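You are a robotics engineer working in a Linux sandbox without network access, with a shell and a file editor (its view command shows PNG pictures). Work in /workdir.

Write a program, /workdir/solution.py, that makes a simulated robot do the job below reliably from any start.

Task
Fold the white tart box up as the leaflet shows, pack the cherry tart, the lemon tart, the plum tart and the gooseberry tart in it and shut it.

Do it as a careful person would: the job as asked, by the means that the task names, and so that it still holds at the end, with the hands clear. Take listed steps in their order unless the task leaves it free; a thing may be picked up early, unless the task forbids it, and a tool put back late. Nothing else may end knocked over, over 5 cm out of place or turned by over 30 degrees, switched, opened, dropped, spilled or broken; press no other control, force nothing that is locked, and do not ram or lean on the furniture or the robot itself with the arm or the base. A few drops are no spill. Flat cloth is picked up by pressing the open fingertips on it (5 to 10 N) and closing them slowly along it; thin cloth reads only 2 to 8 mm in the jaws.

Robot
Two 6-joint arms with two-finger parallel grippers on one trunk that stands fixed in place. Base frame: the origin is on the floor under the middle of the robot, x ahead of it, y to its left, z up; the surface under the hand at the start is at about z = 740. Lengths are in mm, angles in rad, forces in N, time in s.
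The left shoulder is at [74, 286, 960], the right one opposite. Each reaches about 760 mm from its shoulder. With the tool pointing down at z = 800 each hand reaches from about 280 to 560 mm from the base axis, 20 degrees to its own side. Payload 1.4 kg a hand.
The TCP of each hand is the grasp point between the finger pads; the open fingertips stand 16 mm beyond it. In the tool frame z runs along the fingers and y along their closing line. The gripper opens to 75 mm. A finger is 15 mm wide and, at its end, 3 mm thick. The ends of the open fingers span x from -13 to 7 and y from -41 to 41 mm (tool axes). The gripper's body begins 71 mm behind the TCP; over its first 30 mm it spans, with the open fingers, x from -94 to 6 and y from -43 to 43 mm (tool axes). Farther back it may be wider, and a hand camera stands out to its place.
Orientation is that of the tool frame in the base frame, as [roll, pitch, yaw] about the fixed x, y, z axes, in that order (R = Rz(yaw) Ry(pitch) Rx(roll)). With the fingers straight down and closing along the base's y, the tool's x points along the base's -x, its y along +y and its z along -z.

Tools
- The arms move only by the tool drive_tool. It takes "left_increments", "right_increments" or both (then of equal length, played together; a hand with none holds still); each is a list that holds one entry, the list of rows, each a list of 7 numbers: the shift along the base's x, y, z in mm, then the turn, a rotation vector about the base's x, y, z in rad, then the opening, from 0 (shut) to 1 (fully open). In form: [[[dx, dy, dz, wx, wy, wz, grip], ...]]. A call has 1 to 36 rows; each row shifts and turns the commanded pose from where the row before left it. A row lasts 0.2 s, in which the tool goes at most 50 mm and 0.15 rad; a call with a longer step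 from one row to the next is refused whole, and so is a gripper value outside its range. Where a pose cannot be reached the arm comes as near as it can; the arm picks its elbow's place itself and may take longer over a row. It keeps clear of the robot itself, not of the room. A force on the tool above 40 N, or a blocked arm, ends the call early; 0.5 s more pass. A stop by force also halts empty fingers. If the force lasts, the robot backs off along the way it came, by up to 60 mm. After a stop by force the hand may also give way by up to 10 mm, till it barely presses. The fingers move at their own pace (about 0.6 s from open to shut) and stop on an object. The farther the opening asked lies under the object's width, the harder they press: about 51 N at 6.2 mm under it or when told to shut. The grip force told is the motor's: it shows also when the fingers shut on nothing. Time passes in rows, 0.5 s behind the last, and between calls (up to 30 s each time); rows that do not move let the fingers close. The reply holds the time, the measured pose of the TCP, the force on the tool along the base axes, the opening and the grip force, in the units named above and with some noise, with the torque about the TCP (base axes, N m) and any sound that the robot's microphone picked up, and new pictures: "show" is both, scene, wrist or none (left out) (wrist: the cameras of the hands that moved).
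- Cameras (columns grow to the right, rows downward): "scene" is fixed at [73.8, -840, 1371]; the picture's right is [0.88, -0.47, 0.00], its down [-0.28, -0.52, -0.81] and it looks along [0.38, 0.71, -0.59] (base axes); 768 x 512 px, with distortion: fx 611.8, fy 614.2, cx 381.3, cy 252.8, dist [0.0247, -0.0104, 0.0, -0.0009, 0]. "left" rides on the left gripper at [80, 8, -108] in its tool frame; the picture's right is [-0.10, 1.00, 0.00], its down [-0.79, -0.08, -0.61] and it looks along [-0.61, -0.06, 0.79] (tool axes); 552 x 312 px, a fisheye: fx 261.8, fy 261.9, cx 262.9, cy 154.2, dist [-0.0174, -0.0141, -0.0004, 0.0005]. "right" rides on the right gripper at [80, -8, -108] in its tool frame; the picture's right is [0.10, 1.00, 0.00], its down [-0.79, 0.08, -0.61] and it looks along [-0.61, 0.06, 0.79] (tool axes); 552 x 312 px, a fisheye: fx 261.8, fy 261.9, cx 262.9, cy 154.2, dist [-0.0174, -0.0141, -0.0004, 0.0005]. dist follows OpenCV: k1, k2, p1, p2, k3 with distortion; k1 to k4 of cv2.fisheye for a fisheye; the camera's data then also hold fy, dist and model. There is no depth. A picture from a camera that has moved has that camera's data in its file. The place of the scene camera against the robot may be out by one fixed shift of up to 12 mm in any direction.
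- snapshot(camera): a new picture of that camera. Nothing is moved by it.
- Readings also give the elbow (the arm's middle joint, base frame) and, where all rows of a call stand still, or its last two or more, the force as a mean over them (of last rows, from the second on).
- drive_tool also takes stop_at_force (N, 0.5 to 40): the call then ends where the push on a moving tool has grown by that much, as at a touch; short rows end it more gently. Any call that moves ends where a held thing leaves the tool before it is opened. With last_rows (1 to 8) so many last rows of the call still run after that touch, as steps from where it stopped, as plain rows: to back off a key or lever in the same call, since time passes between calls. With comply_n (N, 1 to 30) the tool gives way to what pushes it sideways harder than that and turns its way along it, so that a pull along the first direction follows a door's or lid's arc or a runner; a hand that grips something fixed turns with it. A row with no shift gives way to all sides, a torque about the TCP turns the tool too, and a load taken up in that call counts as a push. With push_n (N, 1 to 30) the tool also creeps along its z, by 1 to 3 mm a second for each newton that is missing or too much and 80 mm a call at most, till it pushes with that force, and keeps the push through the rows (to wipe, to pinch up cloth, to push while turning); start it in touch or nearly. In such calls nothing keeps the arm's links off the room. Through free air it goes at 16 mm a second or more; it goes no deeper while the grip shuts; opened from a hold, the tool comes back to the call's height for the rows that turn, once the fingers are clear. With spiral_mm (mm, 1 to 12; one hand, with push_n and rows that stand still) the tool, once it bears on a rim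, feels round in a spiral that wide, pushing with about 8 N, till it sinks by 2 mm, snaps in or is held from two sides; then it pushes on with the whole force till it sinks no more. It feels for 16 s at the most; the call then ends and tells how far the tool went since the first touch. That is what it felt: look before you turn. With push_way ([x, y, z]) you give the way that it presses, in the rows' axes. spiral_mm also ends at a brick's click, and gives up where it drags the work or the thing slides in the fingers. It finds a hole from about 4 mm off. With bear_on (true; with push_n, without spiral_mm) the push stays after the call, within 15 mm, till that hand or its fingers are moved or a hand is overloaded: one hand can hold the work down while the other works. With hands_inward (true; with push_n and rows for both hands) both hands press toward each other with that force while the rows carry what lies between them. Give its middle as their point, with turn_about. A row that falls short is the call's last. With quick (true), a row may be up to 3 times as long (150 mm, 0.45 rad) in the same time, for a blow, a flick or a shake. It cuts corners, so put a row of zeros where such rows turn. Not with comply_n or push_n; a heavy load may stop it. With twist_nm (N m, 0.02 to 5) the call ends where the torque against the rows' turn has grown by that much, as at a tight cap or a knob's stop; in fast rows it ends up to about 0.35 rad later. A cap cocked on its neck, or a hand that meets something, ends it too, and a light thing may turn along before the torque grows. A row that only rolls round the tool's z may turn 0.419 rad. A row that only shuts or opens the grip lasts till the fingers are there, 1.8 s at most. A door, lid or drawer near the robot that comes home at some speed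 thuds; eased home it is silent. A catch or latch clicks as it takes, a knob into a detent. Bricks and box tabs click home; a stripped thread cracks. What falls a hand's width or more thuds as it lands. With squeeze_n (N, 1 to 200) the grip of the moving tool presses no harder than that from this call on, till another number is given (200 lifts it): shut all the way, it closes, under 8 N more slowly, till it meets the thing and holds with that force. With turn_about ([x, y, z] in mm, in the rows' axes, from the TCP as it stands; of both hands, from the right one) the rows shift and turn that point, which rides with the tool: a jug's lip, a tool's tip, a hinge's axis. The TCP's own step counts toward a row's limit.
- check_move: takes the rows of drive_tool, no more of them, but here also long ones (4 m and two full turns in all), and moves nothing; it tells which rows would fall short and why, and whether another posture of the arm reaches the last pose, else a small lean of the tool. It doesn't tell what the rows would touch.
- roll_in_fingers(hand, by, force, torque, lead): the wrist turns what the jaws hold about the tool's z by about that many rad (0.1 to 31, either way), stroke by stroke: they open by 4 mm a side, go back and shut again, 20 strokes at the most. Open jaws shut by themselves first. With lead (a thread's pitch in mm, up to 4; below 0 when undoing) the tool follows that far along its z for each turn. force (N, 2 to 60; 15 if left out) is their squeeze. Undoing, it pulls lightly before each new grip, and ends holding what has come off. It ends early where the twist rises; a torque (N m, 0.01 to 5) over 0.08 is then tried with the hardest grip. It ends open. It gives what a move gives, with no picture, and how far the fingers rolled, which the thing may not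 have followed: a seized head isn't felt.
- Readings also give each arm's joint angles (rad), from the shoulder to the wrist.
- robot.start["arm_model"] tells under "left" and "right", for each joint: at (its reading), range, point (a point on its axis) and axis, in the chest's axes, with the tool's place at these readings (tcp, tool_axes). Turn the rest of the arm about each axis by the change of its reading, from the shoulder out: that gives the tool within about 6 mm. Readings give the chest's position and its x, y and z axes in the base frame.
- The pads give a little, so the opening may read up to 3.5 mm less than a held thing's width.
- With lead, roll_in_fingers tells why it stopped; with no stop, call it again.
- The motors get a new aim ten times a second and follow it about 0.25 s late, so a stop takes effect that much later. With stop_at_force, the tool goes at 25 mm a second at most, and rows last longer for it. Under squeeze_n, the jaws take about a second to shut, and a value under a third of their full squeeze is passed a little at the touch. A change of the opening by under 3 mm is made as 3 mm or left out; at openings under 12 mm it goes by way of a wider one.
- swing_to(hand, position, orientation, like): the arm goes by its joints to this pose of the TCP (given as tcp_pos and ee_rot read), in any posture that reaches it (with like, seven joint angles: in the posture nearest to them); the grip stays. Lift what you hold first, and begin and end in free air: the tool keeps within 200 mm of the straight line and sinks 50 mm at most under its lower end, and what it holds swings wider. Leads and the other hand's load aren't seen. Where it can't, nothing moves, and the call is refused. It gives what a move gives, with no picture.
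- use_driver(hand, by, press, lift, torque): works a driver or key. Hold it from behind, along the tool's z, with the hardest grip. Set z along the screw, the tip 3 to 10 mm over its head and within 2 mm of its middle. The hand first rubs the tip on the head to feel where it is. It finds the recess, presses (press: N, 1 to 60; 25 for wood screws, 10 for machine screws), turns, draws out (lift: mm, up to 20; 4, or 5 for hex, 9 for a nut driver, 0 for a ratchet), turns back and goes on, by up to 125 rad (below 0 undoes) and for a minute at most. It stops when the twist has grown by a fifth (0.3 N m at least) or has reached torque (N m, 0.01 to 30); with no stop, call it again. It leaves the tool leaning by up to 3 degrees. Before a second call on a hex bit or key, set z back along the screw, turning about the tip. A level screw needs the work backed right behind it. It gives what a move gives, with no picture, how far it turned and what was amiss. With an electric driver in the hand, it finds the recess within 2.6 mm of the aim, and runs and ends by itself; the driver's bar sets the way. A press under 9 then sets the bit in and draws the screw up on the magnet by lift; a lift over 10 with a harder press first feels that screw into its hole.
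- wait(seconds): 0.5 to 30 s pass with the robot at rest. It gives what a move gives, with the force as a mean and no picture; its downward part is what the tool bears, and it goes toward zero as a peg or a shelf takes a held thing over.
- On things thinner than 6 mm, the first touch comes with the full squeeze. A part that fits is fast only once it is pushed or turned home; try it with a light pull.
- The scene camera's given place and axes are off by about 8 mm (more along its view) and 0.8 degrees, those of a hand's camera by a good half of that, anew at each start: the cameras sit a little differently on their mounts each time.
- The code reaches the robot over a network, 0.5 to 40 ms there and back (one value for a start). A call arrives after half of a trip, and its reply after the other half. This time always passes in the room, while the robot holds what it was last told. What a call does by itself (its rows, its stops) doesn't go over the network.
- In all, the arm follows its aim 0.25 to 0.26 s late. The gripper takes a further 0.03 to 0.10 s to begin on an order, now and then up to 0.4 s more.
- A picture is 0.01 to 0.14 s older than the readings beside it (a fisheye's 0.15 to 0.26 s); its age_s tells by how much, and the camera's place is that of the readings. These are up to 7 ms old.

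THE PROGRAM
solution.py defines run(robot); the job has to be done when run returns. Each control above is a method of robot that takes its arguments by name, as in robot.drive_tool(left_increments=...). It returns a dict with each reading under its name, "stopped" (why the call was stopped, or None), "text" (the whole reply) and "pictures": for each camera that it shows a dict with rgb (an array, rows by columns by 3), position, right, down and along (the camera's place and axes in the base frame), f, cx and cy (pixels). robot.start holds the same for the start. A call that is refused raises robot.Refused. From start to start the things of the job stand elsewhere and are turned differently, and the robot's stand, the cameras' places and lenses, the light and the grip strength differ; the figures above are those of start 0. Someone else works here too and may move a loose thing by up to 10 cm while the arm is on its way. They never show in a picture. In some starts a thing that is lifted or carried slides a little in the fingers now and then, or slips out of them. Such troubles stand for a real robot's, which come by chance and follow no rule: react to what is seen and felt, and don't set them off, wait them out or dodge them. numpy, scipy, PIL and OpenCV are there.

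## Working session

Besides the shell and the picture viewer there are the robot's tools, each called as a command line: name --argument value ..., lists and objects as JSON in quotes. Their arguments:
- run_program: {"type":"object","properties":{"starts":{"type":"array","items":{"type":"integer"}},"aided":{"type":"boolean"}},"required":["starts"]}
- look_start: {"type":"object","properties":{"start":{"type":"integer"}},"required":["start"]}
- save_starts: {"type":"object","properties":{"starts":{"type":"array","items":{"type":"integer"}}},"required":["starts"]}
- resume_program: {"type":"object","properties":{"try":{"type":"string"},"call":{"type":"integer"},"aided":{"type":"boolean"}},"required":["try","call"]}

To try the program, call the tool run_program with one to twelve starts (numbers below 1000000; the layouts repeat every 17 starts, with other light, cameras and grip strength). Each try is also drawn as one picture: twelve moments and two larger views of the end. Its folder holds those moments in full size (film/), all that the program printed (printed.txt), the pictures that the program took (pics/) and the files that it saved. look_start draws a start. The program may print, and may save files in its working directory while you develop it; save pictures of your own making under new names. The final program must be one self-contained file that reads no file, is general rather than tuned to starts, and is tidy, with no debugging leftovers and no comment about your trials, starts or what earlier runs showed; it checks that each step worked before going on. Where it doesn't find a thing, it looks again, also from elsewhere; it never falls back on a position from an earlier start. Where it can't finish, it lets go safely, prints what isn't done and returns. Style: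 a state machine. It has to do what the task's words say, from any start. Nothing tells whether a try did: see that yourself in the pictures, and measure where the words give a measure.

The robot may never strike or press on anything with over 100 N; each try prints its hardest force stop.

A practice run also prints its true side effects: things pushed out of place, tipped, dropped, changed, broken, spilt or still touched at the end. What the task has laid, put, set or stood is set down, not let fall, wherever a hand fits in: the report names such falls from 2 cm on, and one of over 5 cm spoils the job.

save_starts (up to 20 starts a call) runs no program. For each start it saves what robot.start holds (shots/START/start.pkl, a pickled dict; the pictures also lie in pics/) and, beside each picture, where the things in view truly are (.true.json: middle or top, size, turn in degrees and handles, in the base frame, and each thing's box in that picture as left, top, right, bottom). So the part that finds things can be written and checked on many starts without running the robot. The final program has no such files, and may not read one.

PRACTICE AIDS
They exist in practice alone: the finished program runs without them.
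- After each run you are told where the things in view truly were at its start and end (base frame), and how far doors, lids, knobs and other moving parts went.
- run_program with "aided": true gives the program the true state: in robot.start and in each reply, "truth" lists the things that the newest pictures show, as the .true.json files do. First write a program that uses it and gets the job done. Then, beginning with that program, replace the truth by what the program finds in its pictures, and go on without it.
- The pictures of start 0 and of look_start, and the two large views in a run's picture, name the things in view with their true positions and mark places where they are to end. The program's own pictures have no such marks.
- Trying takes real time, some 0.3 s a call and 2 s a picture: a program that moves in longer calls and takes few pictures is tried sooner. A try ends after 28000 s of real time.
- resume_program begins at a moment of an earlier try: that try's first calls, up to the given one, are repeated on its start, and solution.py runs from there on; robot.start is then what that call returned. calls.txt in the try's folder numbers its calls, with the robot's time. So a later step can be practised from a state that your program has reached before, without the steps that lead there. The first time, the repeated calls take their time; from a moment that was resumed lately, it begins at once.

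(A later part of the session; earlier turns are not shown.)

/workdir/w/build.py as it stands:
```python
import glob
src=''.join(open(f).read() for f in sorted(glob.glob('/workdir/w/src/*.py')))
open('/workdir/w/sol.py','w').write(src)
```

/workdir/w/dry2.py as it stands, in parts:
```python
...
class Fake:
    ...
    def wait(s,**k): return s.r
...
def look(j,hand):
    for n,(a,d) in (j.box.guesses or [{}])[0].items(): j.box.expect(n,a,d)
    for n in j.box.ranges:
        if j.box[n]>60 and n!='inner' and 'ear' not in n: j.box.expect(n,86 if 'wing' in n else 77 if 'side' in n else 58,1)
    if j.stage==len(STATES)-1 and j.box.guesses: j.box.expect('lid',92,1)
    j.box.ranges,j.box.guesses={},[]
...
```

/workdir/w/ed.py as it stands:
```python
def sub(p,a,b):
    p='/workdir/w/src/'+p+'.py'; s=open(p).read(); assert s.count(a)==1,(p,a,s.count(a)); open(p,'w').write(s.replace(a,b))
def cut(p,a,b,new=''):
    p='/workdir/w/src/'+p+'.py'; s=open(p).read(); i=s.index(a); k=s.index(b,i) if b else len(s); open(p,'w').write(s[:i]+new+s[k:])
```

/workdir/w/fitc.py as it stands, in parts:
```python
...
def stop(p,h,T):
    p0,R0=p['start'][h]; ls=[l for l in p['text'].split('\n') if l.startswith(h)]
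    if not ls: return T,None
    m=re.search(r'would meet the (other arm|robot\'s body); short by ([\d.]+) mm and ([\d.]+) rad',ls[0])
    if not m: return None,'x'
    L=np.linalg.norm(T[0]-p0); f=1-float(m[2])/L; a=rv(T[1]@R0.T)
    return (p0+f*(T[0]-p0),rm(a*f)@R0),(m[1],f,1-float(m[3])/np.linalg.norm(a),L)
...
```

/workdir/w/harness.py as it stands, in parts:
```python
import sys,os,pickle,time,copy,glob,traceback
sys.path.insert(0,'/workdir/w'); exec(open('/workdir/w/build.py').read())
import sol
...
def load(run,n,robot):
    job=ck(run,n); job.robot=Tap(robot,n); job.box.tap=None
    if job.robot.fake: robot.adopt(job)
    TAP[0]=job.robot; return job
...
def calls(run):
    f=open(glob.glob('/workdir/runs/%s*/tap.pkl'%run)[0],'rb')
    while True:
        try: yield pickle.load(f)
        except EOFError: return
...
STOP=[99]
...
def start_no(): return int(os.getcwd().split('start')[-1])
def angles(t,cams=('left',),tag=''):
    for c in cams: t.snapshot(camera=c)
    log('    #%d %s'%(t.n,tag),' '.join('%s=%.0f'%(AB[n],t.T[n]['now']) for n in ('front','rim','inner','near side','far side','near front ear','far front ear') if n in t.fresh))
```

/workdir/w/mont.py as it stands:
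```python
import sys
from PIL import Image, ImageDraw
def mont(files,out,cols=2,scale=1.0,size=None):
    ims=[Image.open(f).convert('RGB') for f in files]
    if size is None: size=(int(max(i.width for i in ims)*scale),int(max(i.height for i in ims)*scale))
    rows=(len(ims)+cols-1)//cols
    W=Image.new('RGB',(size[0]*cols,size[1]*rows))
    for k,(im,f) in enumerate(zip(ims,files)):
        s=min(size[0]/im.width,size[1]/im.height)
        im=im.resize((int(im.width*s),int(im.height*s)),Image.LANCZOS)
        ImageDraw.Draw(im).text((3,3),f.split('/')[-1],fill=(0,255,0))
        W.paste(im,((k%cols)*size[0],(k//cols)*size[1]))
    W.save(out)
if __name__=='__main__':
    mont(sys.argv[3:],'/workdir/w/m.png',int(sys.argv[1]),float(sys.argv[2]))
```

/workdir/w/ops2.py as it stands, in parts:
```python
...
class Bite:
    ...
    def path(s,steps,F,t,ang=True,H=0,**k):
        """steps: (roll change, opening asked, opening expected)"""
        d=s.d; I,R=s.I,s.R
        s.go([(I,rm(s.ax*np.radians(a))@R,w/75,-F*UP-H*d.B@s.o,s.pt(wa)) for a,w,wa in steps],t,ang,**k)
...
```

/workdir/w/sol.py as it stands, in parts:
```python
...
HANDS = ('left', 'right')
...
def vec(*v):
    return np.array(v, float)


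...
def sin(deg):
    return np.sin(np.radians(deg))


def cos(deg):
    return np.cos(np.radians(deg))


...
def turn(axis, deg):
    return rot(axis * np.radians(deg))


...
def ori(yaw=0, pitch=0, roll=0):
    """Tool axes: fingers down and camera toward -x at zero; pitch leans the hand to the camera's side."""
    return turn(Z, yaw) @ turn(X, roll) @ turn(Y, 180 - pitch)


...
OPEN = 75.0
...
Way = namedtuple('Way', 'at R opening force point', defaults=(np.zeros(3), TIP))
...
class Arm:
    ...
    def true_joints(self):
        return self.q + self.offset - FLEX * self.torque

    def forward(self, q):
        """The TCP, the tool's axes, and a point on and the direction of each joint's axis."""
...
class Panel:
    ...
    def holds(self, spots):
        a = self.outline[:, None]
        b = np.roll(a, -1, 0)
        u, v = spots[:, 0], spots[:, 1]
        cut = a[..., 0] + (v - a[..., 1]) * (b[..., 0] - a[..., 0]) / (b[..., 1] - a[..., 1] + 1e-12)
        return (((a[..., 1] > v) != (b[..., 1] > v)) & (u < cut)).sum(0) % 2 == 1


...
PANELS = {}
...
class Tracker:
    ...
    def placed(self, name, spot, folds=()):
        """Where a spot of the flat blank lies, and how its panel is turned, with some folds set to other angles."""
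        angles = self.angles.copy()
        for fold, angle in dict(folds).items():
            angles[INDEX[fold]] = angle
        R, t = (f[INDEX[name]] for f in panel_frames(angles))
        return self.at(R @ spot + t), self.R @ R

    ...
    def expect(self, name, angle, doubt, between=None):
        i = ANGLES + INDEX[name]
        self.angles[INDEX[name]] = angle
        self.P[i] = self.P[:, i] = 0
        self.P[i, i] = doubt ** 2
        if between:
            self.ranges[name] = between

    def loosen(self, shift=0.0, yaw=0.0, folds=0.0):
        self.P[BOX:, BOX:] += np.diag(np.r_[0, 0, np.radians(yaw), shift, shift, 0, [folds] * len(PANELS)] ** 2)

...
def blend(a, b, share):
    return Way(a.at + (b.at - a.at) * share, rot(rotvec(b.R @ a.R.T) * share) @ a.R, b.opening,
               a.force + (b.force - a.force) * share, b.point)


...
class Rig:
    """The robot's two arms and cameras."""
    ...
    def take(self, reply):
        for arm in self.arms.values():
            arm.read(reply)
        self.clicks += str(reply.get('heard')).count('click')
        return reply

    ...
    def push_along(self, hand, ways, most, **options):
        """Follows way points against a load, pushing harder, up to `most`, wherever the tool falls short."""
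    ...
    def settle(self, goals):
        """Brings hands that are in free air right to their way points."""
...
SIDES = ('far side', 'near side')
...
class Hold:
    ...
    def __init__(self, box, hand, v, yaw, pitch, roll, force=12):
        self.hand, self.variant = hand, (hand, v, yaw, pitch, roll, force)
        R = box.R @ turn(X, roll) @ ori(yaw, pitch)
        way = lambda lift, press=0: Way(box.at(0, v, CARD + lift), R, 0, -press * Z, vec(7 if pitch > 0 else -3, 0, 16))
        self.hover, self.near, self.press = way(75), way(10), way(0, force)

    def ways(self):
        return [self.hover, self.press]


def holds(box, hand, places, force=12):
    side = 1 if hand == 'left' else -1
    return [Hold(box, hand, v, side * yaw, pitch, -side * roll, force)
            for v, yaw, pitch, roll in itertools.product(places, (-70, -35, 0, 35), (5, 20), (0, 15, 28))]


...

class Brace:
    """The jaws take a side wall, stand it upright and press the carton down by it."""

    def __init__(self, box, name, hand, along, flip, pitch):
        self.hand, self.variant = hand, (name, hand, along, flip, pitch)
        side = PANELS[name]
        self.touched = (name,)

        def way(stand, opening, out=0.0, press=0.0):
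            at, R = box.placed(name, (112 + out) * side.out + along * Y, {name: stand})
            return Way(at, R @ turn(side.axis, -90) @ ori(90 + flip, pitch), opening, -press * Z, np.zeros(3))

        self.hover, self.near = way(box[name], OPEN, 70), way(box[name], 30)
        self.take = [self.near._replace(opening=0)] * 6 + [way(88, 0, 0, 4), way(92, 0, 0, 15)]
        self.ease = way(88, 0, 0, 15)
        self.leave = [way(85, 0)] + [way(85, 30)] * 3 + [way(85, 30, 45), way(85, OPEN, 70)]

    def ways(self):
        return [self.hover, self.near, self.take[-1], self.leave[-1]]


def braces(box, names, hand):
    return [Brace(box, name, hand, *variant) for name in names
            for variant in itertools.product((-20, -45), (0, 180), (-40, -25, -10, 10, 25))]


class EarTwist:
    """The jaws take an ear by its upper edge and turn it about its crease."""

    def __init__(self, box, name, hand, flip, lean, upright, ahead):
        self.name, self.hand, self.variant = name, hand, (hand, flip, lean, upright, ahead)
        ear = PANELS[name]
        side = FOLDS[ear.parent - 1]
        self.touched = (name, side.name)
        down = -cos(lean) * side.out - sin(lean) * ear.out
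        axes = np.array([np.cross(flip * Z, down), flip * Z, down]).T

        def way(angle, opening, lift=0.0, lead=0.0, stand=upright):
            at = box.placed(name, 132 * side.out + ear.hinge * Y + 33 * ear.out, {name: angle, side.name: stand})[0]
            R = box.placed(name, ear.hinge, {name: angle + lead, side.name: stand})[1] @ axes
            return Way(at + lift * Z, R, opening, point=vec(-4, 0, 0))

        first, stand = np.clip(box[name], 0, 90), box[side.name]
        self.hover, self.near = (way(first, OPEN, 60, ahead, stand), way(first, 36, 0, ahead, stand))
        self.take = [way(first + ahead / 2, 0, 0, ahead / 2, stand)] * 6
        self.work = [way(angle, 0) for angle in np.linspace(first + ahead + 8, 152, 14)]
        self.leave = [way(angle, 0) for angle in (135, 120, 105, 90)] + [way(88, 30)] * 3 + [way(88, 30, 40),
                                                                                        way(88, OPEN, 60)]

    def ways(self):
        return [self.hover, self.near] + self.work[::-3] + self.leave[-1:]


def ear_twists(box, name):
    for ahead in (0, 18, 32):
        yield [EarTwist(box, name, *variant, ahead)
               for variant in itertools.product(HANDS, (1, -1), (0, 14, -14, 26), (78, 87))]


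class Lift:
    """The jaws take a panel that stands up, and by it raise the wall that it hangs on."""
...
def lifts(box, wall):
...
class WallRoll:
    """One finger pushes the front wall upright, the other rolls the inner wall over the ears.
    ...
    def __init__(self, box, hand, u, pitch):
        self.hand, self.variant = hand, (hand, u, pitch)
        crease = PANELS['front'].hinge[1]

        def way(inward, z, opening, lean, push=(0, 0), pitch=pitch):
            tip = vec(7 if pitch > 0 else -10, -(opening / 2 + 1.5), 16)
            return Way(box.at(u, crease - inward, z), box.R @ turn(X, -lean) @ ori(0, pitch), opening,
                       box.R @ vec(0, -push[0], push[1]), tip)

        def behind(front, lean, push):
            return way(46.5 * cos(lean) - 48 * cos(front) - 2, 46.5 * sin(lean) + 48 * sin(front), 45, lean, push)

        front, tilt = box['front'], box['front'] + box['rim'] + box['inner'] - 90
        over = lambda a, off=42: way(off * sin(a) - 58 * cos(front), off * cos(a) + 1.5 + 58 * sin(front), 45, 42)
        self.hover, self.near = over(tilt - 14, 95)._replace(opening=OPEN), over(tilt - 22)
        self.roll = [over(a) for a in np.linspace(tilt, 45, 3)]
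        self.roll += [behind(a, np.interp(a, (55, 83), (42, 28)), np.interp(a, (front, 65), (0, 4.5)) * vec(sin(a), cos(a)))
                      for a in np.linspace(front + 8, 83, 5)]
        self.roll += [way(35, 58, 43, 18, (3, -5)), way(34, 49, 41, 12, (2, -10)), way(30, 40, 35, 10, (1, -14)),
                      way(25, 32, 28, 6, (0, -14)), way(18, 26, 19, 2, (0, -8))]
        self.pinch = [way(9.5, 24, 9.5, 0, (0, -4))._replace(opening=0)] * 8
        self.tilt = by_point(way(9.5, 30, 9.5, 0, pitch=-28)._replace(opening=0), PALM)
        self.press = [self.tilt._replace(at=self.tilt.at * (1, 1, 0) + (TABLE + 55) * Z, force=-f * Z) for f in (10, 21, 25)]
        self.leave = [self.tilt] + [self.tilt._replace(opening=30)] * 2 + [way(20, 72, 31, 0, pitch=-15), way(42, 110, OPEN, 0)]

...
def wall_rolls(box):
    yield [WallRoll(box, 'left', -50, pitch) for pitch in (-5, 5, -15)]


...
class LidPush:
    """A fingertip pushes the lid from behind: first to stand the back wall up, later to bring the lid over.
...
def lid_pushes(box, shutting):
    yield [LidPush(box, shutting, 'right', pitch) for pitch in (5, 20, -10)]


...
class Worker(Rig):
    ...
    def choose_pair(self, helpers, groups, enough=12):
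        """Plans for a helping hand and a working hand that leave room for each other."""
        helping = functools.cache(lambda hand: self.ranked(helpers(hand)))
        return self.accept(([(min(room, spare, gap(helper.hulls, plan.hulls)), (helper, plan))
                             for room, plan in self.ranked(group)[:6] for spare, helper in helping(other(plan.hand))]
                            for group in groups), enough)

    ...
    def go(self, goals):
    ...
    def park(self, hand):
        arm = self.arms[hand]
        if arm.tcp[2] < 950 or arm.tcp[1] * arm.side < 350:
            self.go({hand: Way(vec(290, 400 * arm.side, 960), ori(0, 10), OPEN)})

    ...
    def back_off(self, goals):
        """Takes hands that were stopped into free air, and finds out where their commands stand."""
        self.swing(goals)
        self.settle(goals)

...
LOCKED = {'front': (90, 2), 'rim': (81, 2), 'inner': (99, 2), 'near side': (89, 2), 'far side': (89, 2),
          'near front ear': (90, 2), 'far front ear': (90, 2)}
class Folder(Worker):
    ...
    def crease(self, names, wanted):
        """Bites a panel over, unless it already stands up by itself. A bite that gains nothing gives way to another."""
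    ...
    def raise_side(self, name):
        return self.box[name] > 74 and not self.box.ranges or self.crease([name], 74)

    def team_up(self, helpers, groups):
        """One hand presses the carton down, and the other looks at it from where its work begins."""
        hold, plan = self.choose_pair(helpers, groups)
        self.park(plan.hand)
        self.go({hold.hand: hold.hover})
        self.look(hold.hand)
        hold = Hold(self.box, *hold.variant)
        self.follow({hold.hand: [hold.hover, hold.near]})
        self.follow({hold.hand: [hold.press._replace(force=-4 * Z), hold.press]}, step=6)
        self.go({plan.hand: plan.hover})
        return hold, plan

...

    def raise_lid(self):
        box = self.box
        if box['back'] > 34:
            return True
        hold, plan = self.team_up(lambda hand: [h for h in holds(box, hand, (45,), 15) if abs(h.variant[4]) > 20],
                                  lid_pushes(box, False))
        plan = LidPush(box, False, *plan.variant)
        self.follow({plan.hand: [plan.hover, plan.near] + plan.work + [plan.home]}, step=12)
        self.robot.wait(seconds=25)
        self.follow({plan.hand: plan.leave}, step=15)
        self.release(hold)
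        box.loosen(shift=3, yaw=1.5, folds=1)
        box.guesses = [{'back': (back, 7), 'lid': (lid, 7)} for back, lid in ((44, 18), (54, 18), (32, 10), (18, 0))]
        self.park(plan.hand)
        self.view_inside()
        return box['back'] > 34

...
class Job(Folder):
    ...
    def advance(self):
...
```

```bash
cd /workdir/w; cat > /tmp/e.py <<'EOF'
import sys; sys.path.insert(0,'/workdir/w')
from ed import *
cut('d_plan','class Brace:','class EarTwist:','''class Brace:
    """The jaws take a side wall, stand it upright and press the carton down by it."""

    def __init__(self, box, name, hand, along, pitch):
        self.hand, self.variant = hand, (name, hand, along, pitch)
        side = PANELS[name]
        self.touched = (name,)

        def way(stand, opening, out=0.0, press=0.0):
            at, R = box.placed(name, (110 + out) * side.out + along * Y, {name: stand})
            return Way(at, R @ turn(side.axis, -90) @ ori(90, pitch), opening, -press * Z, np.zeros(3))

        self.hover, self.near = way(box[name], OPEN, 70), way(box[name], 30)
        self.take = [self.near._replace(opening=0)] * 6 + [way(88, 0, 0, 4), way(92, 0, 0, 15)]
        self.ease = way(88, 0, 0, 15)
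        self.leave = [way(85, 0)] + [way(85, 30)] * 3 + [way(85, 30, 45), way(85, OPEN, 70)]

    def ways(self):
        return [self.hover, self.near, self.take[-1], self.leave[-1]]


def braces(box, names, hand):
    return [Brace(box, name, hand, along, pitch) for name in names for along in (-15, -30) for pitch in (42, 50)]


''')
sub('d_plan','''        self.hover, self.near, self.press = way(75), way(10), way(0, force)

    def ways(self):
        return [self.hover, self.press]
''','''        self.hover, self.near = way(75), way(10)
        self.take, self.leave = [way(0, 4), way(0, force)], [way(0), self.near, self.hover]

    def ways(self):
        return [self.hover, self.take[-1]]
''')
cut('f_steps','    def team_up(','    def raise_lid','''    @contextlib.contextmanager
    def team_up(self, helpers, groups):
        """One hand presses the carton down, and the other comes to where its work begins."""
        box, (hold, plan) = self.box, self.choose_pair(helpers, groups)
        self.park(plan.hand)
        self.go({hold.hand: hold.hover})
        self.look(hold.hand)
        hold, stood = type(hold)(box, *hold.variant), {name: box[name] for name in hold.touched}
        self.follow({hold.hand: [hold.hover, blend(hold.near, hold.hover, 0.55)]})
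        self.settle({hold.hand: hold.near})
        self.follow({hold.hand: hold.take}, step=6, twist=0.05, squeeze_n=28)
        for name in stood:
            box.expect(name, 90, 2)
        try:
            self.go({plan.hand: plan.hover})
            yield hold, plan
        finally:
            self.follow({hold.hand: hold.leave}, step=15, squeeze_n=200)
            box.loosen(shift=3, yaw=1.5, folds=1)
            for name, angle in stood.items():
                box.expect(name, angle, 3)

    def fold_ear(self, name):
        box = self.box
        if box[name] > 70 and not box.ranges:
            return True
        places = {'left': (40, 112, 170), 'right': (-40, -120, -230)}
        with self.team_up(lambda hand: holds(box, hand, places[hand]), ear_twists(box, name)) as (_, plan):
            hand = plan.hand
            self.look(hand)
            plan = EarTwist(box, name, *plan.variant)
            self.follow({hand: [plan.hover, plan.near._replace(at=plan.near.at + 30 * Z)]})
            self.settle({hand: plan.near})
            self.follow({hand: plan.take + plan.work}, step=10, squeeze_n=28)
            self.robot.wait(seconds=20)
            self.follow({hand: plan.leave}, step=12, squeeze_n=200)
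        box.expect(name, 85, 10, (0, 110))
        self.look(hand)
        return box[name] > 70

    def lift(self, wall, wanted):
        box = self.box
        if box[wall] > wanted:
            return True
        places = (-30, -50) if wall == 'front' else (20, 35)
        with self.team_up(lambda hand: holds(box, hand, places, 15), lifts(box, wall)) as (_, plan):
            name, hand = plan.variant[:2]
            self.look(hand)
            plan = Lift(box, wall, *plan.variant)
            self.follow({hand: [plan.hover, blend(plan.near, plan.hover, 0.55)]})
            self.settle({hand: plan.near})
            self.follow({hand: plan.take + plan.work}, step=10, squeeze_n=28)
            self.robot.wait(seconds=15)
            self.follow({hand: plan.leave}, step=12, squeeze_n=200)
        box.expect(wall, plan.rest, 8, (0, 48))
        box.expect(name, box[name], 8, (box[name] - 24, box[name] + 9))
        self.look(hand)
        return box[wall] > wanted

    def lock_front(self):
        """The side that leans out more is held upright, which gives the front wall a firm stop."""
        box = self.box
        if box['front'] > 80:
            return True
        sides = [name for name in SIDES if box[name] < min(box[side] for side in SIDES) + 1.5]
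        with self.team_up(lambda hand: braces(box, sides, hand), wall_rolls(box)) as (brace, plan):
            hand = plan.hand
            self.look(hand)
            plan = WallRoll(box, *plan.variant)
            self.follow({hand: [plan.hover._replace(opening=45)] * 2})
            self.settle({hand: plan.near})
            self.clicks = 0
            going = (self.push_along(hand, plan.roll, 16, squeeze_n=28)
                     and self.follow({brace.hand: [brace.ease]})
                     and self.follow({hand: plan.pinch}, step=8, squeeze_n=28)
                     and self.follow({hand: [plan.tilt] + plan.press[:2]}, step=8, twist=0.06))
            for press, squeeze in ((1, 9), (2, 9), (2, 5), (2, 30), (2, 4)):
                if going and self.clicks < 2:
                    going = self.follow({hand: [plan.press[press]] * 4}, squeeze_n=squeeze)
            if not (going and self.follow({hand: plan.leave}, step=12, squeeze_n=200)):
                self.back_off({hand: plan.leave[-1]})
        box.guesses = [LOCKED] + [{'front': (front, 7), 'rim': (rim, 8), 'inner': (inner, 10)}
                                  for front in (42, 56, 70) for rim, inner in ((15, 60), (40, 60))]
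        self.look(hand)
        return box['front'] > 80

''')
cut('f_steps','''        hold, plan = self.team_up(lambda hand: [h for h in holds(box, hand, (45,), 15)''','''        box.guesses = [{'back': (back, 7), 'lid': (lid, 7)} for back, lid in ((44''','''        leaning = lambda hand: [hold for hold in holds(box, hand, (45,), 15) if abs(hold.variant[4]) > 20]
        with self.team_up(leaning, lid_pushes(box, False)) as (_, plan):
            plan = LidPush(box, False, *plan.variant)
            self.follow({plan.hand: [plan.hover, plan.near] + plan.work + [plan.home]}, step=12)
            self.robot.wait(seconds=25)
            self.follow({plan.hand: plan.leave}, step=15)
''')
sub('d_plan','''np.interp(a, (55, 83), (42, 28)), np.interp(a, (front, 65), (0, 4.5)) * vec(sin(a), cos(a)))
                      for a in np.linspace(front + 8, 83, 5)]
        self.roll += [way(35, 58, 43, 18, (3, -5)), way(34, 49, 41, 12, (2, -10)), way(30, 40, 35, 10, (1, -14)),
                      way(25, 32, 28, 6, (0, -14)), way(18, 26, 19, 2, (0, -8))]''','''np.interp(a, (60, 88), (42, 33)), np.interp(a, (front, 65), (0, 4.5)) * vec(sin(a), cos(a)))
                      for a in np.linspace(front + 8, 88, 5)]
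        self.roll += [way(39, 58, 43, 18, (3.5, -5)), way(38, 49, 41, 12, (3, -10)), way(33, 40, 35, 10, (2, -14)),
                      way(27, 32, 28, 6, (1, -14)), way(18, 26, 19, 2, (0, -8))]''')
sub('f_steps','''return self.box[name] > 74 and not self.box.ranges or self.crease([name], 74)''','''return self.box[name] > 74 and not self.box.ranges or self.crease([name], 74)''')
EOF
python3 /tmp/e.py; cat > /workdir/solution.py <<'EOF'
import sys; sys.path.insert(0,'/workdir/w')
from harness import *
CK={5:396,12:383,0:338,16:352}
def run(robot):
    s=start_no(); j=load('080_start%d'%s,CK[s],robot); t=j.robot
    old=Rig.follow; on=[0]
    def follow(j,paths,*a,**k):
        r=old(j,paths,*a,**k)
        if on[0] and 'left' in paths:
            A=j.arms['left']; tcp,R=A.forward(A.true_joints())[:2]; w=A.opening
            tip=(tcp+R@vec(-10,-(w/2+1.5),16)-j.box.origin)@j.box.R
            F=np.array(t.r['left_force'])@j.box.R; angles(t,tag='F%s w%.0f in%.0f z%.0f'%(F.round(),w,88.2-tip[1],tip[2]))
        return r
    oldp=Rig.push_along
    def push(j,*a,**k): on[0]=1; return oldp(j,*a,**k)
    Rig.follow=follow; Rig.push_along=push
    j.advance()
EOF
python3 dry2.py 5 | grep -v "^#\|room" | head
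```

```text
    goal [380.   5. 740.] edge 218.0 in way ['plum']
The box is folded, packed and shut.
5 dry done 531 calls 3869 rows 8 s
```

resume_program --try "080_start5" --call 396 --aided true

```text
start 5: the program ran to its end; ended at 998 s after 66 calls; force stops 0; side effects: none; picture: runs/083_start5/film.png
truly, at the start (base frame, mm): white tart box middle [480.0, -38.0, 741.0], turned -174.0 degrees; cherry tart middle [453.0, 383.0, 750.0], turned -130.0 degrees; white tart box inside top [480.0, -40.0, 743.0], turned -174.0 degrees; lemon tart middle [583.0, 246.0, 750.0], turned 121.0 degrees; plum tart middle [340.0, -350.0, 750.0], turned 123.0 degrees; gooseberry tart middle [588.0, -476.0, 750.0], turned -50.0 degrees; white tart box right front ear middle [362.0, 64.0, 741.0], turned to -0.0 degrees (shut 90.0, open 0.0); white tart box inner wall middle [463.0, 131.0, 741.0], turned to -0.0 degrees (shut 90.0, open 0.0); white tart box wall top middle [466.0, 102.0, 741.0], turned to -0.0 degrees (shut 90.0, open 0.0); white tart box front wall middle [469.0, 74.0, 741.0], turned to -0.0 degrees (shut 90.0, open 0.0); white tart box right back ear middle [384.0, -160.0, 741.0], turned to 0.0 degrees (shut 90.0, open 0.0); white tart box right side middle [373.0, -48.0, 741.0], turned to -0.0 degrees (shut 90.0, open 0.0); white tart box right lid wing middle [405.0, -269.0, 741.0], turned to 0.0 degrees (shut 90.0, open 0.0); white tart box back wall middle [491.0, -150.0, 741.0], turned to -0.0 degrees (shut 90.0, open 0.0); white tart box left front ear middle [575.0, 84.0, 741.0], turned to -0.0 degrees (shut 90.0, open 0.0); white tart box lid middle [501.0, -256.0, 741.0], turned to 0.0 degrees (shut 90.0, open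 0.0)
truly, at the end (base frame, mm): white tart box middle [422.0, 41.0, 742.0], turned 179.0 degrees; cherry tart middle [453.0, 383.0, 750.0], turned -130.0 degrees; white tart box inside top [422.0, 40.0, 743.0], turned 179.0 degrees; lemon tart middle [583.0, 246.0, 750.0], turned 121.0 degrees; plum tart middle [377.0, -446.0, 750.0], turned 111.0 degrees; gooseberry tart middle [588.0, -476.0, 750.0], turned -50.0 degrees; white tart box right front ear middle [363.0, 125.0, 774.0], turned to 90.4 degrees (shut 90.0, open 0.0); white tart box right side middle [334.0, 42.0, 766.0], turned to 74.7 degrees (shut 90.0, open 0.0); white tart box inner wall middle [424.0, 151.0, 808.0], turned to 62.6 degrees (shut 90.0, open 0.0); white tart box right back ear middle [361.0, -42.0, 774.0], turned to 89.2 degrees (shut 90.0, open 0.0); white tart box wall top middle [424.0, 162.0, 784.0], turned to 8.6 degrees (shut 90.0, open 0.0); white tart box front wall middle [423.0, 144.0, 761.0], turned to 50.3 degrees (shut 90.0, open 0.0); white tart box left front ear middle [480.0, 125.0, 772.0], turned to 88.0 degrees (shut 90.0, open 0.0); white tart box back wall middle [421.0, -71.0, 742.0], turned to -0.0 degrees (shut 90.0, open 0.0); white tart box left back ear middle [479.0, -43.0, 772.0], turned to 89.5 degrees (shut 90.0, open 0.0); white tart box left side middle [508.0, 40.0, 767.0], turned to 80.0 degrees (shut 90.0, open 0.0)
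truly, parts that move: white tart box right front ear turns from 90 (shut) to 0 (open) degrees: -0 at the start, -0 to 90.4 on the way, 90.4 at the end; white tart box inner wall turns from 90 (shut) to 0 (open) degrees: -0 at the start, -0 to 113.6 on the way, 62.6 at the end; white tart box wall top turns from 90 (shut) to 0 (open) degrees: -0 at the start, -0 to 24 on the way, 8.6 at the end; white tart box front wall turns from 90 (shut) to 0 (open) degrees: -0 at the start, -0 to 90.5 on the way, 50.3 at the end; white tart box right back ear turns from 90 (shut) to 0 (open) degrees: 0 at the start, 0 to 89.3 on the way, 89.2 at the end; white tart box right side turns from 90 (shut) to 0 (open) degrees: -0 at the start, -0 to 91.8 on the way, 74.7 at the end; white tart box right lid wing turns from 90 (shut) to 0 (open) degrees: 0 at the start, 0 to 0 on the way, 0 at the end; white tart box back wall turns from 90 (shut) to 0 (open) degrees: -0 at the start, -0 to 0.1 on the way, -0 at the end
```

resume_program --try "080_start12" --call 383 --aided true

```text
start 12: the program ran to its end; ended at 948 s after 71 calls; force stops 0; side effects: none; picture: runs/084_start12/film.png
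truly, at the start (base frame, mm): white tart box middle [521.0, 157.0, 741.0], turned -160.0 degrees; cherry tart middle [339.0, 308.0, 750.0], turned -178.0 degrees; white tart box inside top [521.0, 156.0, 743.0], turned -160.0 degrees; lemon tart middle [546.0, 456.0, 750.0], turned 28.0 degrees; plum tart middle [461.0, -209.0, 750.0], turned -110.0 degrees; gooseberry tart middle [603.0, -246.0, 750.0], turned -129.0 degrees; white tart box right front ear middle [381.0, 225.0, 741.0], turned to -0.0 degrees (shut 90.0, open 0.0); white tart box right side middle [420.0, 120.0, 741.0], turned to -0.0 degrees (shut 90.0, open 0.0); white tart box front wall middle [482.0, 263.0, 741.0], turned to -0.0 degrees (shut 90.0, open 0.0); white tart box wall top middle [472.0, 290.0, 741.0], turned to -0.0 degrees (shut 90.0, open 0.0); white tart box inner wall middle [462.0, 316.0, 741.0], turned to -0.0 degrees (shut 90.0, open 0.0); white tart box right back ear middle [459.0, 15.0, 741.0], turned to 0.0 degrees (shut 90.0, open 0.0); white tart box left front ear middle [582.0, 300.0, 741.0], turned to -0.0 degrees (shut 90.0, open 0.0); white tart box back wall middle [560.0, 52.0, 741.0], turned to -0.0 degrees (shut 90.0, open 0.0); white tart box left side middle [621.0, 195.0, 741.0], turned to -0.0 degrees (shut 90.0, open 0.0); white tart box right lid wing middle [507.0, -85.0, 741.0], turned to 0.0 degrees (shut 90.0, open 0.0)
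truly, at the end (base frame, mm): white tart box middle [384.0, 2.0, 742.0], turned 178.0 degrees; cherry tart middle [339.0, 308.0, 750.0], turned -178.0 degrees; white tart box inside top [384.0, 0.0, 743.0], turned 178.0 degrees; lemon tart middle [546.0, 456.0, 750.0], turned 28.0 degrees; gooseberry tart middle [624.0, -310.0, 750.0], turned -137.0 degrees; white tart box right side middle [302.0, 4.0, 767.0], turned to 88.7 degrees (shut 90.0, open 0.0); white tart box right back ear middle [328.0, -80.0, 768.0], turned to 90.6 degrees (shut 90.0, open 0.0); white tart box wall top middle [387.0, 85.0, 793.0], turned to 78.7 degrees (shut 90.0, open 0.0); white tart box right front ear middle [334.0, 87.0, 768.0], turned to 89.6 degrees (shut 90.0, open 0.0); white tart box inner wall middle [386.0, 81.0, 769.0], turned to 100.4 degrees (shut 90.0, open 0.0); white tart box front wall middle [387.0, 88.0, 767.0], turned to 89.6 degrees (shut 90.0, open 0.0); white tart box back wall middle [381.0, -111.0, 742.0], turned to -0.0 degrees (shut 90.0, open 0.0); white tart box left back ear middle [435.0, -83.0, 767.0], turned to 90.1 degrees (shut 90.0, open 0.0); white tart box left side middle [466.0, -1.0, 767.0], turned to 89.8 degrees (shut 90.0, open 0.0); white tart box right lid wing middle [281.0, -218.0, 742.0], turned to 0.1 degrees (shut 90.0, open 0.0); white tart box lid middle [378.0, -218.0, 741.0], turned to 0.0 degrees (shut 90.0, open 0.0)
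truly, parts that move: white tart box right front ear turns from 90 (shut) to 0 (open) degrees: -0 at the start, -0 to 90.8 on the way, 89.6 at the end; white tart box right side turns from 90 (shut) to 0 (open) degrees: -0 at the start, -0 to 92 on the way, 88.7 at the end; white tart box front wall turns from 90 (shut) to 0 (open) degrees: -0 at the start, -0 to 90.6 on the way, 89.6 at the end; white tart box wall top turns from 90 (shut) to 0 (open) degrees: -0 at the start, -0 to 79.8 on the way, 78.7 at the end; white tart box inner wall turns from 90 (shut) to 0 (open) degrees: -0 at the start, -0 to 137.7 on the way, 100.4 at the end; white tart box right back ear turns from 90 (shut) to 0 (open) degrees: 0 at the start, 0 to 90.6 on the way, 90.6 at the end; white tart box left front ear turns from 90 (shut) to 0 (open) degrees: -0 at the start, -0 to 99.1 on the way, 89.6 at the end; white tart box back wall turns from 90 (shut) to 0 (open) degrees: -0 at the start, -0 to 0.8 on the way, -0 at the end
```

```bash
cd /workdir/runs; cat 083*/log.txt 084*/log.txt
```

```text
#396 t943 lock the front wall
    room 23 (near side,right,-30,42) (left,-50,-5)
    #403 r q0.73 (383 -2 y-2) d(-0 +13 +1.9) fr=28/29 ri=4/3 in=42/42 NS=74/75 NFE=90/89 NBE=89/88 FS=80/80 FFE=91/90 FBE=90/89
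    #413 l q0.57 (382 0 y-2) d(+0 +11 +1.9) NS=91/91
    #419 F[ 0. -0. -1.] w45 in-63 z70 fr=30 ri=4 in=43 NS=92 FS=80 NFE=90 FFE=91
    #421 F[-0.  0. -0.] w45 in-40 z71 fr=44 ri=5 in=47 NS=92 FS=80 NFE=90 FFE=91
    #423 F[-0.  3.  3.] w45 in-23 z61 fr=63 ri=6 in=48 NS=92 FS=80 NFE=90 FFE=91
    #425 F[2. 2. 3.] w45 in-3 z66 fr=81 ri=6 in=49 NS=92 FS=80 NFE=90 FFE=91
    #427 F[1. 1. 3.] w45 in-3 z66 fr=82 ri=6 in=49 NS=92 FS=80 NFE=90 FFE=91
    #429 F[1. 2. 4.] w45 in-2 z66 fr=82 ri=6 in=49 NS=92 FS=80 NFE=90 FFE=91
    #431 F[-1.  2.  1.] w45 in3 z67 fr=87 ri=6 in=48 NS=92 FS=80 NFE=90 FFE=91
    #433 F[ 0.  1. -1.] w45 in13 z72 fr=90 ri=6 in=47 NS=92 FS=80 NFE=90 FFE=91
    #435 F[1. 2. 0.] w45 in25 z75 fr=90 ri=8 in=54 NS=92 FS=80 NFE=90 FFE=91
    #437 F[-0.  1.  1.] w45 in36 z72 fr=90 ri=10 in=63 NS=92 FS=80 NFE=90 FFE=91
    #439 F[-1.  2.  7.] w42 in37 z53 fr=90 ri=14 in=92 NS=92 FS=80 NFE=90 FFE=92
    #441 F[-1.  1.  5.] w42 in37 z53 fr=90 ri=14 in=92 NS=92 FS=80 NFE=90 FFE=92
    #443 F[-0.  1.  3.] w42 in37 z53 fr=90 ri=14 in=93 NS=92 FS=80 NFE=90 FFE=92
    #445 F[-2. -0.  7.] w42 in37 z50 fr=90 ri=14 in=97 NS=92 FS=81 NFE=90 FFE=91
    #447 F[-1. -1. 13.] w35 in35 z45 fr=90 ri=14 in=103 NS=92 FS=82 NFE=90 FFE=91
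    #449 F[ 0. -1. 14.] w35 in34 z43 fr=90 ri=16 in=106 NS=92 FS=82 NFE=90 FFE=91
    #451 F[-1. -1. 16.] w29 in29 z38 fr=90 ri=20 in=112 NS=92 FS=83 NFE=90 FFE=90
    #452 >> stopped in row 1 (left hand): the held thing left the tool; the commanded pose is now the measured one 
    #453 F[-0. -0.  1.] w29 in29 z36 fr=89 ri=24 in=114 NS=92 FS=84 NFE=90 FFE=90
    #456 F[-1.  0.  1.] w75 in38 z108 fr=51 ri=8 in=63 NS=92 FS=80 NFE=90 FFE=88
    #460 l FAIL0.04/0.11/0.11/0.08/0.09/0.09/0.11 (422 39 y-1) d(-40 -28 +0.9) fr=50/29! ri=9/3 in=63/42! NS=75/75
    #460 l q0.71/0.77/0.76/0.74/0.75/0.75/0.58 (422 39 y-1) d(-4 +13 +2.6) fr=50/46 ri=9/20! in=63/58
    UPSET in look < lock_front < advance
    #462 F[ 1. -0.  0.] w75 in78 z109 fr=50 ri=9 in=63 NS=75 FS=80 NFE=90 FFE=88
#383 t876 lock the front wall
    room 23 (near side,right,-30,42) (left,-50,-5)
    #390 r q0.76 (387 0 y-1) d(-7 +3 +0.3) fr=28/29 ri=1/4 in=66/63 NS=77/78 NFE=91/90 NBE=91/91 FS=81/82 FFE=91/91 FBE=90/90
    #400 l q0.76 (383 1 y-1) d(-4 +1 +0.3) NS=92/92
    #407 F[ 0.  0. -1.] w45 in-47 z71 fr=29 ri=1 in=67 NS=92 FS=81 NFE=91 FFE=91
    #409 F[1. 0. 1.] w44 in-34 z67 fr=34 ri=2 in=78 NS=92 FS=81 NFE=91 FFE=91
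    #411 F[1. 1. 2.] w45 in-22 z59 fr=35 ri=4 in=98 NS=92 FS=81 NFE=91 FFE=91
    #413 F[1. 1. 1.] w44 in-5 z61 fr=47 ri=6 in=105 NS=92 FS=81 NFE=91 FFE=91
    #415 F[-1.  2. -0.] w45 in5 z70 fr=51 ri=5 in=98 NS=92 FS=81 NFE=91 FFE=91
    #417 F[-1.  1. -1.] w45 in14 z76 fr=64 ri=4 in=85 NS=92 FS=81 NFE=91 FFE=91
    #419 F[ 0.  2. -0.] w45 in24 z76 fr=73 ri=4 in=84 NS=92 FS=81 NFE=91 FFE=91
    #421 F[-0.  3.  0.] w45 in36 z75 fr=85 ri=4 in=84 NS=92 FS=81 NFE=91 FFE=91
    #423 F[1. 1. 4.] w45 in42 z55 fr=86 ri=5 in=99 NS=92 FS=83 NFE=91 FFE=99
    #425 F[-1. -1.  2.] w41 in33 z35 fr=88 ri=9 in=128 NS=92 FS=89 NFE=91 FFE=89
    #427 F[-1. -1.  2.] w41 in33 z35 fr=88 ri=9 in=128 NS=92 FS=89 NFE=91 FFE=89
    #429 F[ 0. -0.  1.] w41 in34 z38 fr=86 ri=9 in=125 NS=92 FS=89 NFE=91 FFE=89
    #431 F[-0. -2.  2.] w36 in31 z37 fr=86 ri=9 in=125 NS=92 FS=89 NFE=91 FFE=89
    #433 F[-0. -3.  2.] w28 in27 z32 fr=89 ri=9 in=135 NS=92 FS=89 NFE=91 FFE=90
    #435 F[-1. -2. -2.] w20 in21 z29 fr=90 ri=16 in=138 NS=92 FS=90 NFE=91 FFE=90
    #438 F[-1. -1.  6.] w12 in15 z28 fr=91 ri=40 in=130 NS=92 FS=90 NFE=90 FFE=90
    #440 F[-1. -1. 22.] w9 in13 z25 fr=91 ri=57 in=122 NS=91 FS=90 NFE=90 FFE=90
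    #442 F[-3. -2. 22.] w9 in13 z25 fr=90 ri=59 in=120 NS=91 FS=90 NFE=90 FFE=90
    #444 F[-5. -1. 26.] w9 in13 z24 fr=90 ri=62 in=118 NS=89 FS=90 NFE=90 FFE=90
    #446 F[ 0. -1. 26.] w9 in13 z24 fr=90 ri=66 in=114 NS=89 FS=90 NFE=90 FFE=90
    #448 F[ 0. -2. 25.] w9 in13 z24 fr=90 ri=66 in=113 NS=89 FS=90 NFE=90 FFE=90
    #450 F[ 1. -2. 25.] w10 in13 z23 fr=90 ri=80 in=101 NS=89 FS=90 NFE=90 FFE=90
    #451 >>  heard: click, click
    #452 F[ 0. -0. -0.] w75 in42 z110 fr=90 ri=79 in=100 NS=89 FS=90 NFE=90 FFE=90
    #454 l q0.80/0.32/0.28/0.31/0.29/0.75/0.64 (384 0 y-2) d(-6 +0 +0.7) fr=90/89 ri=79/81 in=100/99 NS=89/89 FS=90/90
```

```bash
cd /workdir/w; cat > /tmp/t.py <<'EOF'
import sys; sys.path.insert(0,'/workdir/w')
from harness import *
for n,name,k,r in calls('083_start5'):
    if n>=449:
        b=[t for t in r.get('truth') or [] if t['name']=='white tart box']
        print(n,name,[(a[:5],len(v[0])) for a,v in k.items() if a.endswith('incr'+'ements')],k.get('squeeze_n'),b and (b[0]['centre'],b[0]['yaw'],b[0]['tilt']),[(h,r.get(h+'_tcp_pos'),r.get(h+'_opening'),r.get(h+'_force')) for h in HANDS if h+'_increments' in k],r.get('stopped'))
EOF
python3 /tmp/t.py; ls /workdir/runs/083_start5/film /workdir/runs/083_start5/pics | tail -30
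```

```text
449 snapshot [] None ([382.0, 2.0, 741.0], 178.0, 0) [] None
450 drive_tool [('left_', 1)] 28 ([382.0, 2.0, 741.0], 178.0, 0) [('left', [321.0, 74.0, 790.8], 28.6, [-1.2, -1.4, 16.5])] None
451 snapshot [] None ([382.0, 2.0, 741.0], 178.0, 0) [] None
452 drive_tool [('left_', 1)] 28 ([382.0, 2.0, 742.0], 178.0, 0) [('left', [320.2, 73.3, 790.3], 28.6, [-0.4, 0.0, 1.1])] stopped in row 1 (left hand): the held thing left the tool; the commanded pose is now the measured one
453 snapshot [] None ([382.0, 2.0, 742.0], 178.0, 0) [] None
454 drive_tool [('left_', 5)] None ([382.0, 2.0, 742.0], 178.0, 0) [('left', [323.3, 84.8, 863.8], 74.7, [-0.1, 0.5, -0.9])] None
455 drive_tool [('left_', 1)] None ([382.0, 2.0, 742.0], 178.0, 0) [('left', [323.4, 84.7, 863.8], 74.7, [-0.7, 0.3, 0.7])] None
456 snapshot [] None ([382.0, 2.0, 742.0], 178.0, 0) [] None
457 drive_tool [('left_', 1)] None ([382.0, 2.0, 742.0], 178.0, 0) [('left', [324.0, 80.0, 868.0], 74.7, [0.4, 0.8, 0.3])] None
458 drive_tool [('left_', 1)] None ([382.0, 2.0, 742.0], 178.0, 0) [('left', [322.1, 80.2, 865.5], 74.7, [1.4, -0.6, 0.7])] None
459 drive_tool [('right', 14)] 200 ([422.0, 41.0, 742.0], 179.0, 0) [('right', [332.4, 7.3, 873.2], 74.5, [0.0, 0.6, -1.7])] None
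460 snapshot [] None ([422.0, 41.0, 742.0], 179.0, 0) [] None
461 drive_tool [('left_', 1), ('right', 1)] 200 ([422.0, 41.0, 742.0], 179.0, 0) [('left', [320.2, 82.4, 865.6], 74.7, [1.0, -0.4, 0.3]), ('right', [331.6, 6.6, 893.6], 74.5, [-0.2, -0.5, -0.8])] None
462 snapshot [] None ([422.0, 41.0, 742.0], 179.0, 0) [] None
485_left.json
485_left.png
487_left.json
487_left.png
489_left.json
489_left.png
491_left.json
491_left.png
493_left.json
493_left.png
495_left.json
495_left.png
497_left.json
497_left.png
499_left.json
499_left.png
501_left.json
501_left.png
503_left.json
503_left.png
505_left.json
505_left.png
507_left.json
507_left.png
510_left.json
510_left.png
515_left.json
515_left.png
517_left.json
517_left.png
```

```bash
cd /workdir/w; ls /workdir/runs/083_start5/film; tail -12 /workdir/runs/083_start5/calls.txt | cut -c1-220; python3 - <<'EOF'
import sys; sys.path.insert(0,'/workdir/w')
from harness import *
for n,name,k,r in calls('083_start5'):
    if n==459:
        print(np.array(k['right_increments'][0]).round(2)); print(r['text'][:900])
    if n in (409,410,411,412,458): print(n,r.get('right_tcp_pos'),r.get('right_ee_rot'),r.get('right_opening'),r.get('right_force'))
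EOF
python3 mont.py 2 1.0 /workdir/runs/083_start5/pics/507_left.png /workdir/runs/083_start5/pics/510_left.png /workdir/runs/083_start5/pics/515_left.png /workdir/runs/083_start5/pics/517_left.png
```

```text
00_943s.png
01_943s.png
02_943s.png
03_993s.png
04_993s.png
05_993s.png
06_993s.png
07_993s.png
08_993s.png
09_998s.png
10_998s.png
11_998s.png
451 987.8 s snapshot
452 989.0 s drive_tool
453 989.0 s snapshot
454 990.6 s drive_tool
455 991.3 s drive_tool
456 991.4 s snapshot
457 992.1 s drive_tool
458 992.8 s drive_tool
459 996.4 s drive_tool
460 996.4 s snapshot
461 997.7 s drive_tool
462 997.7 s snapshot
409 [298.4, -39.9, 766.2] [3.012, 0.731, -1.659] 2.2 [-1.4, -0.6, 15.2]
410 [298.4, -39.8, 766.2] [3.012, 0.731, -1.658] 2.2 [-0.8, -0.7, 15.6]
411 [298.4, -39.7, 766.2] [3.01, 0.731, -1.659] 2.2 [-0.7, -1.1, 15.0]
412 [298.4, -39.7, 766.2] [3.01, 0.731, -1.659] 2.2 [-0.5, -0.5, 15.4]
458 [299.1, -35.7, 768.8] [3.005, 0.754, -1.658] 2.2 [-0.6, 0.1, 1.1]
[[ 7.   8.1  8.7  0.  -0.1  0.   0. ]
 [ 6.   7.7  5.4  0.  -0.   0.   0. ]
 [ 6.5  7.9  6.   0.  -0.1  0.   0. ]
 [ 6.8  8.1  6.6  0.  -0.1  0.   0. ]
 [ 7.1  8.2  7.3  0.  -0.1  0.   0. ]
 [ 7.2  8.3  8.1  0.  -0.1  0.   0. ]
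 [ 0.  -0.   0.  -0.   0.  -0.   0.4]
 [ 0.   0.   0.   0.   0.   0.   0.4]
 [ 0.   0.   0.   0.   0.   0.   0.4]
 [ 0.9  2.2 16.9  0.   0.  -0.   0.4]
 [-1.4 -0.1 14.8 -0.   0.   0.   0.4]
 [-1.4 -0.1 14.8 -0.   0.   0.   0.4]
 [-1.2 -0.  12.3 -0.   0.   0.   1. ]
 [-1.2 -0.  12.3 -0.   0.   0.   1. ]]
t: 996.4
left_tcp_pos: [321.5, 80.3, 865.6]
left_ee_rot: [-3.094, -0.063, 3.087]
left_force: [1.6, -0.2, 0.2]
left_torque: [0.03, -0.03, 0.03]
left_opening: 74.7
left_grip_force: 0.1
left_joint angles: [0.597, 0.508, 0.0, 1.662, 1.004, 1.499, 0.543]
left_elbow: [183.0, 216.9, 1190.9]
right_tcp_pos: [332.4, 7.3, 873.2]
right_ee_rot: [-2.829, 0.902, -1.283]
right_force: [0.0, 0.6, -1.7]
right_torque: [0.03, -0.04, 0.0]
right_opening: 74.5
right_grip_force: 0.1
right_joint angles: [0.674, 0.206, 0.0, 2.29, -0.119, 0.956, -0.778]
right_elbow: [118.1, -254.2, 1218.1]
right joints allow a turn about the tool's z of: [2.967, -1.222]
chest position: [-0.0, 0.1, 960.0]
chest axes: [[1.0, 0.0, 0.0], [0.0, 1.0, 0.0], [0.0, 0.0, 1.0]]
stops so far: 1, the hardest at 40 N
```

View /workdir/w/m.png

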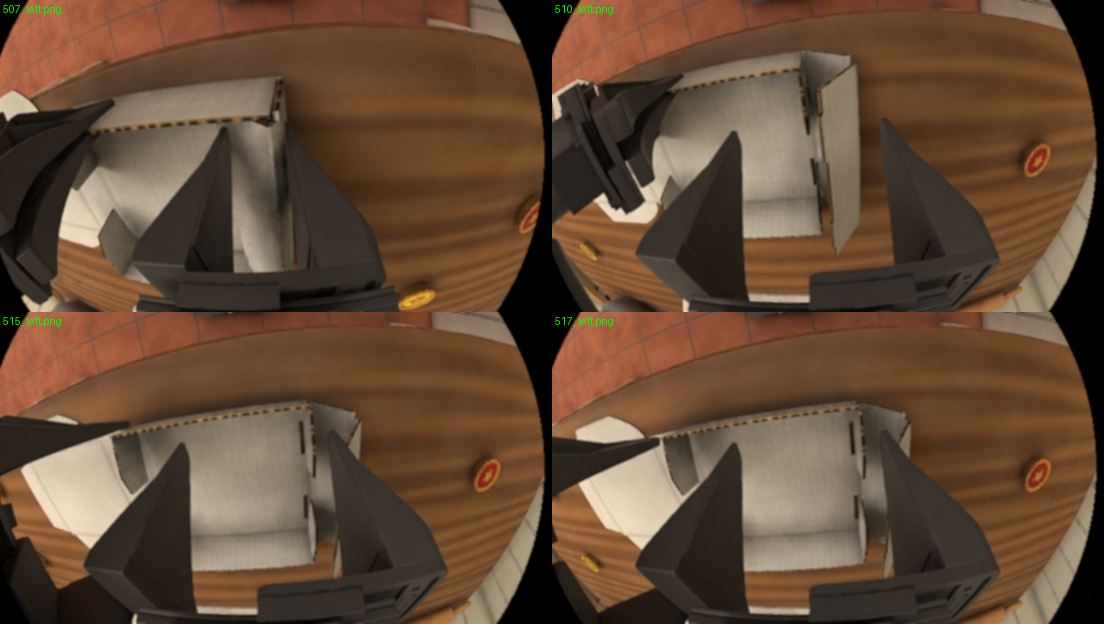

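```bash
cd /workdir/w; cat > /tmp/t.py <<'EOF'
import sys; sys.path.insert(0,'/workdir/w')
from harness import *
for d in sorted(glob.glob('/workdir/runs/0[78]*_start*/tap.pkl')):
    run=d.split('/')[-2]
    if run[:3] not in ('078','079','080'): continue
    out=[]; prev=None
    for n,name,k,r in calls(run):
        if r.get('heard'): out.append('%d:%s'%(n,r['heard']))
        if r.get('stopped') and prev:
            idle=[h for h in HANDS if h+'_increments' not in k]
            out.append('%d:STOP[%s]'%(n,r['stopped'].split(': ')[1][:22])+''.join(' idle F %.0f>%.0f'%(prev[h+'_force'][2],r[h+'_force'][2]) for h in idle if abs(prev[h+'_force'][2])>6))
        if 'left_force' in r: prev=r
    print(run,' '.join(out)[:420])
EOF
python3 /tmp/t.py
```

```text
078_start10 
078_start12 
078_start16 
078_start8 
079_start11 129:STOP[the arm was blocked (h] 182:STOP[the held thing left th]
079_start13 
079_start14 
079_start9 401:click, click 438:STOP[the arm was blocked (h]
080_start0 377:STOP[the held thing left th] idle F 22>0
080_start1 393:STOP[the held thing left th] idle F 19>0 603:STOP[the held thing left th] idle F 19>1 704:STOP[the force on the tool ]
080_start10 422:STOP[the held thing left th] idle F 21>0
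080_start12 190:STOP[the held thing left th]
080_start15 354:click, click 395:STOP[the force on the tool ]
080_start16 393:STOP[the held thing left th] idle F 19>0 603:STOP[the held thing left th] idle F 19>1 704:STOP[the force on the tool ]
080_start2 300:STOP[the held thing left th] 444:STOP[the held thing left th] idle F 23>0 493:STOP[the arm was blocked; t]
080_start3 168:STOP[the held thing left th] 405:click, click 431:STOP[the held thing left th] 696:thud
080_start4 500:click, click 527:STOP[the arm was blocked (h] 541:STOP[the arm was blocked (h] 783:STOP[the held thing left th]
080_start5 91:STOP[the force on the tool ]
080_start6 
080_start8 
```

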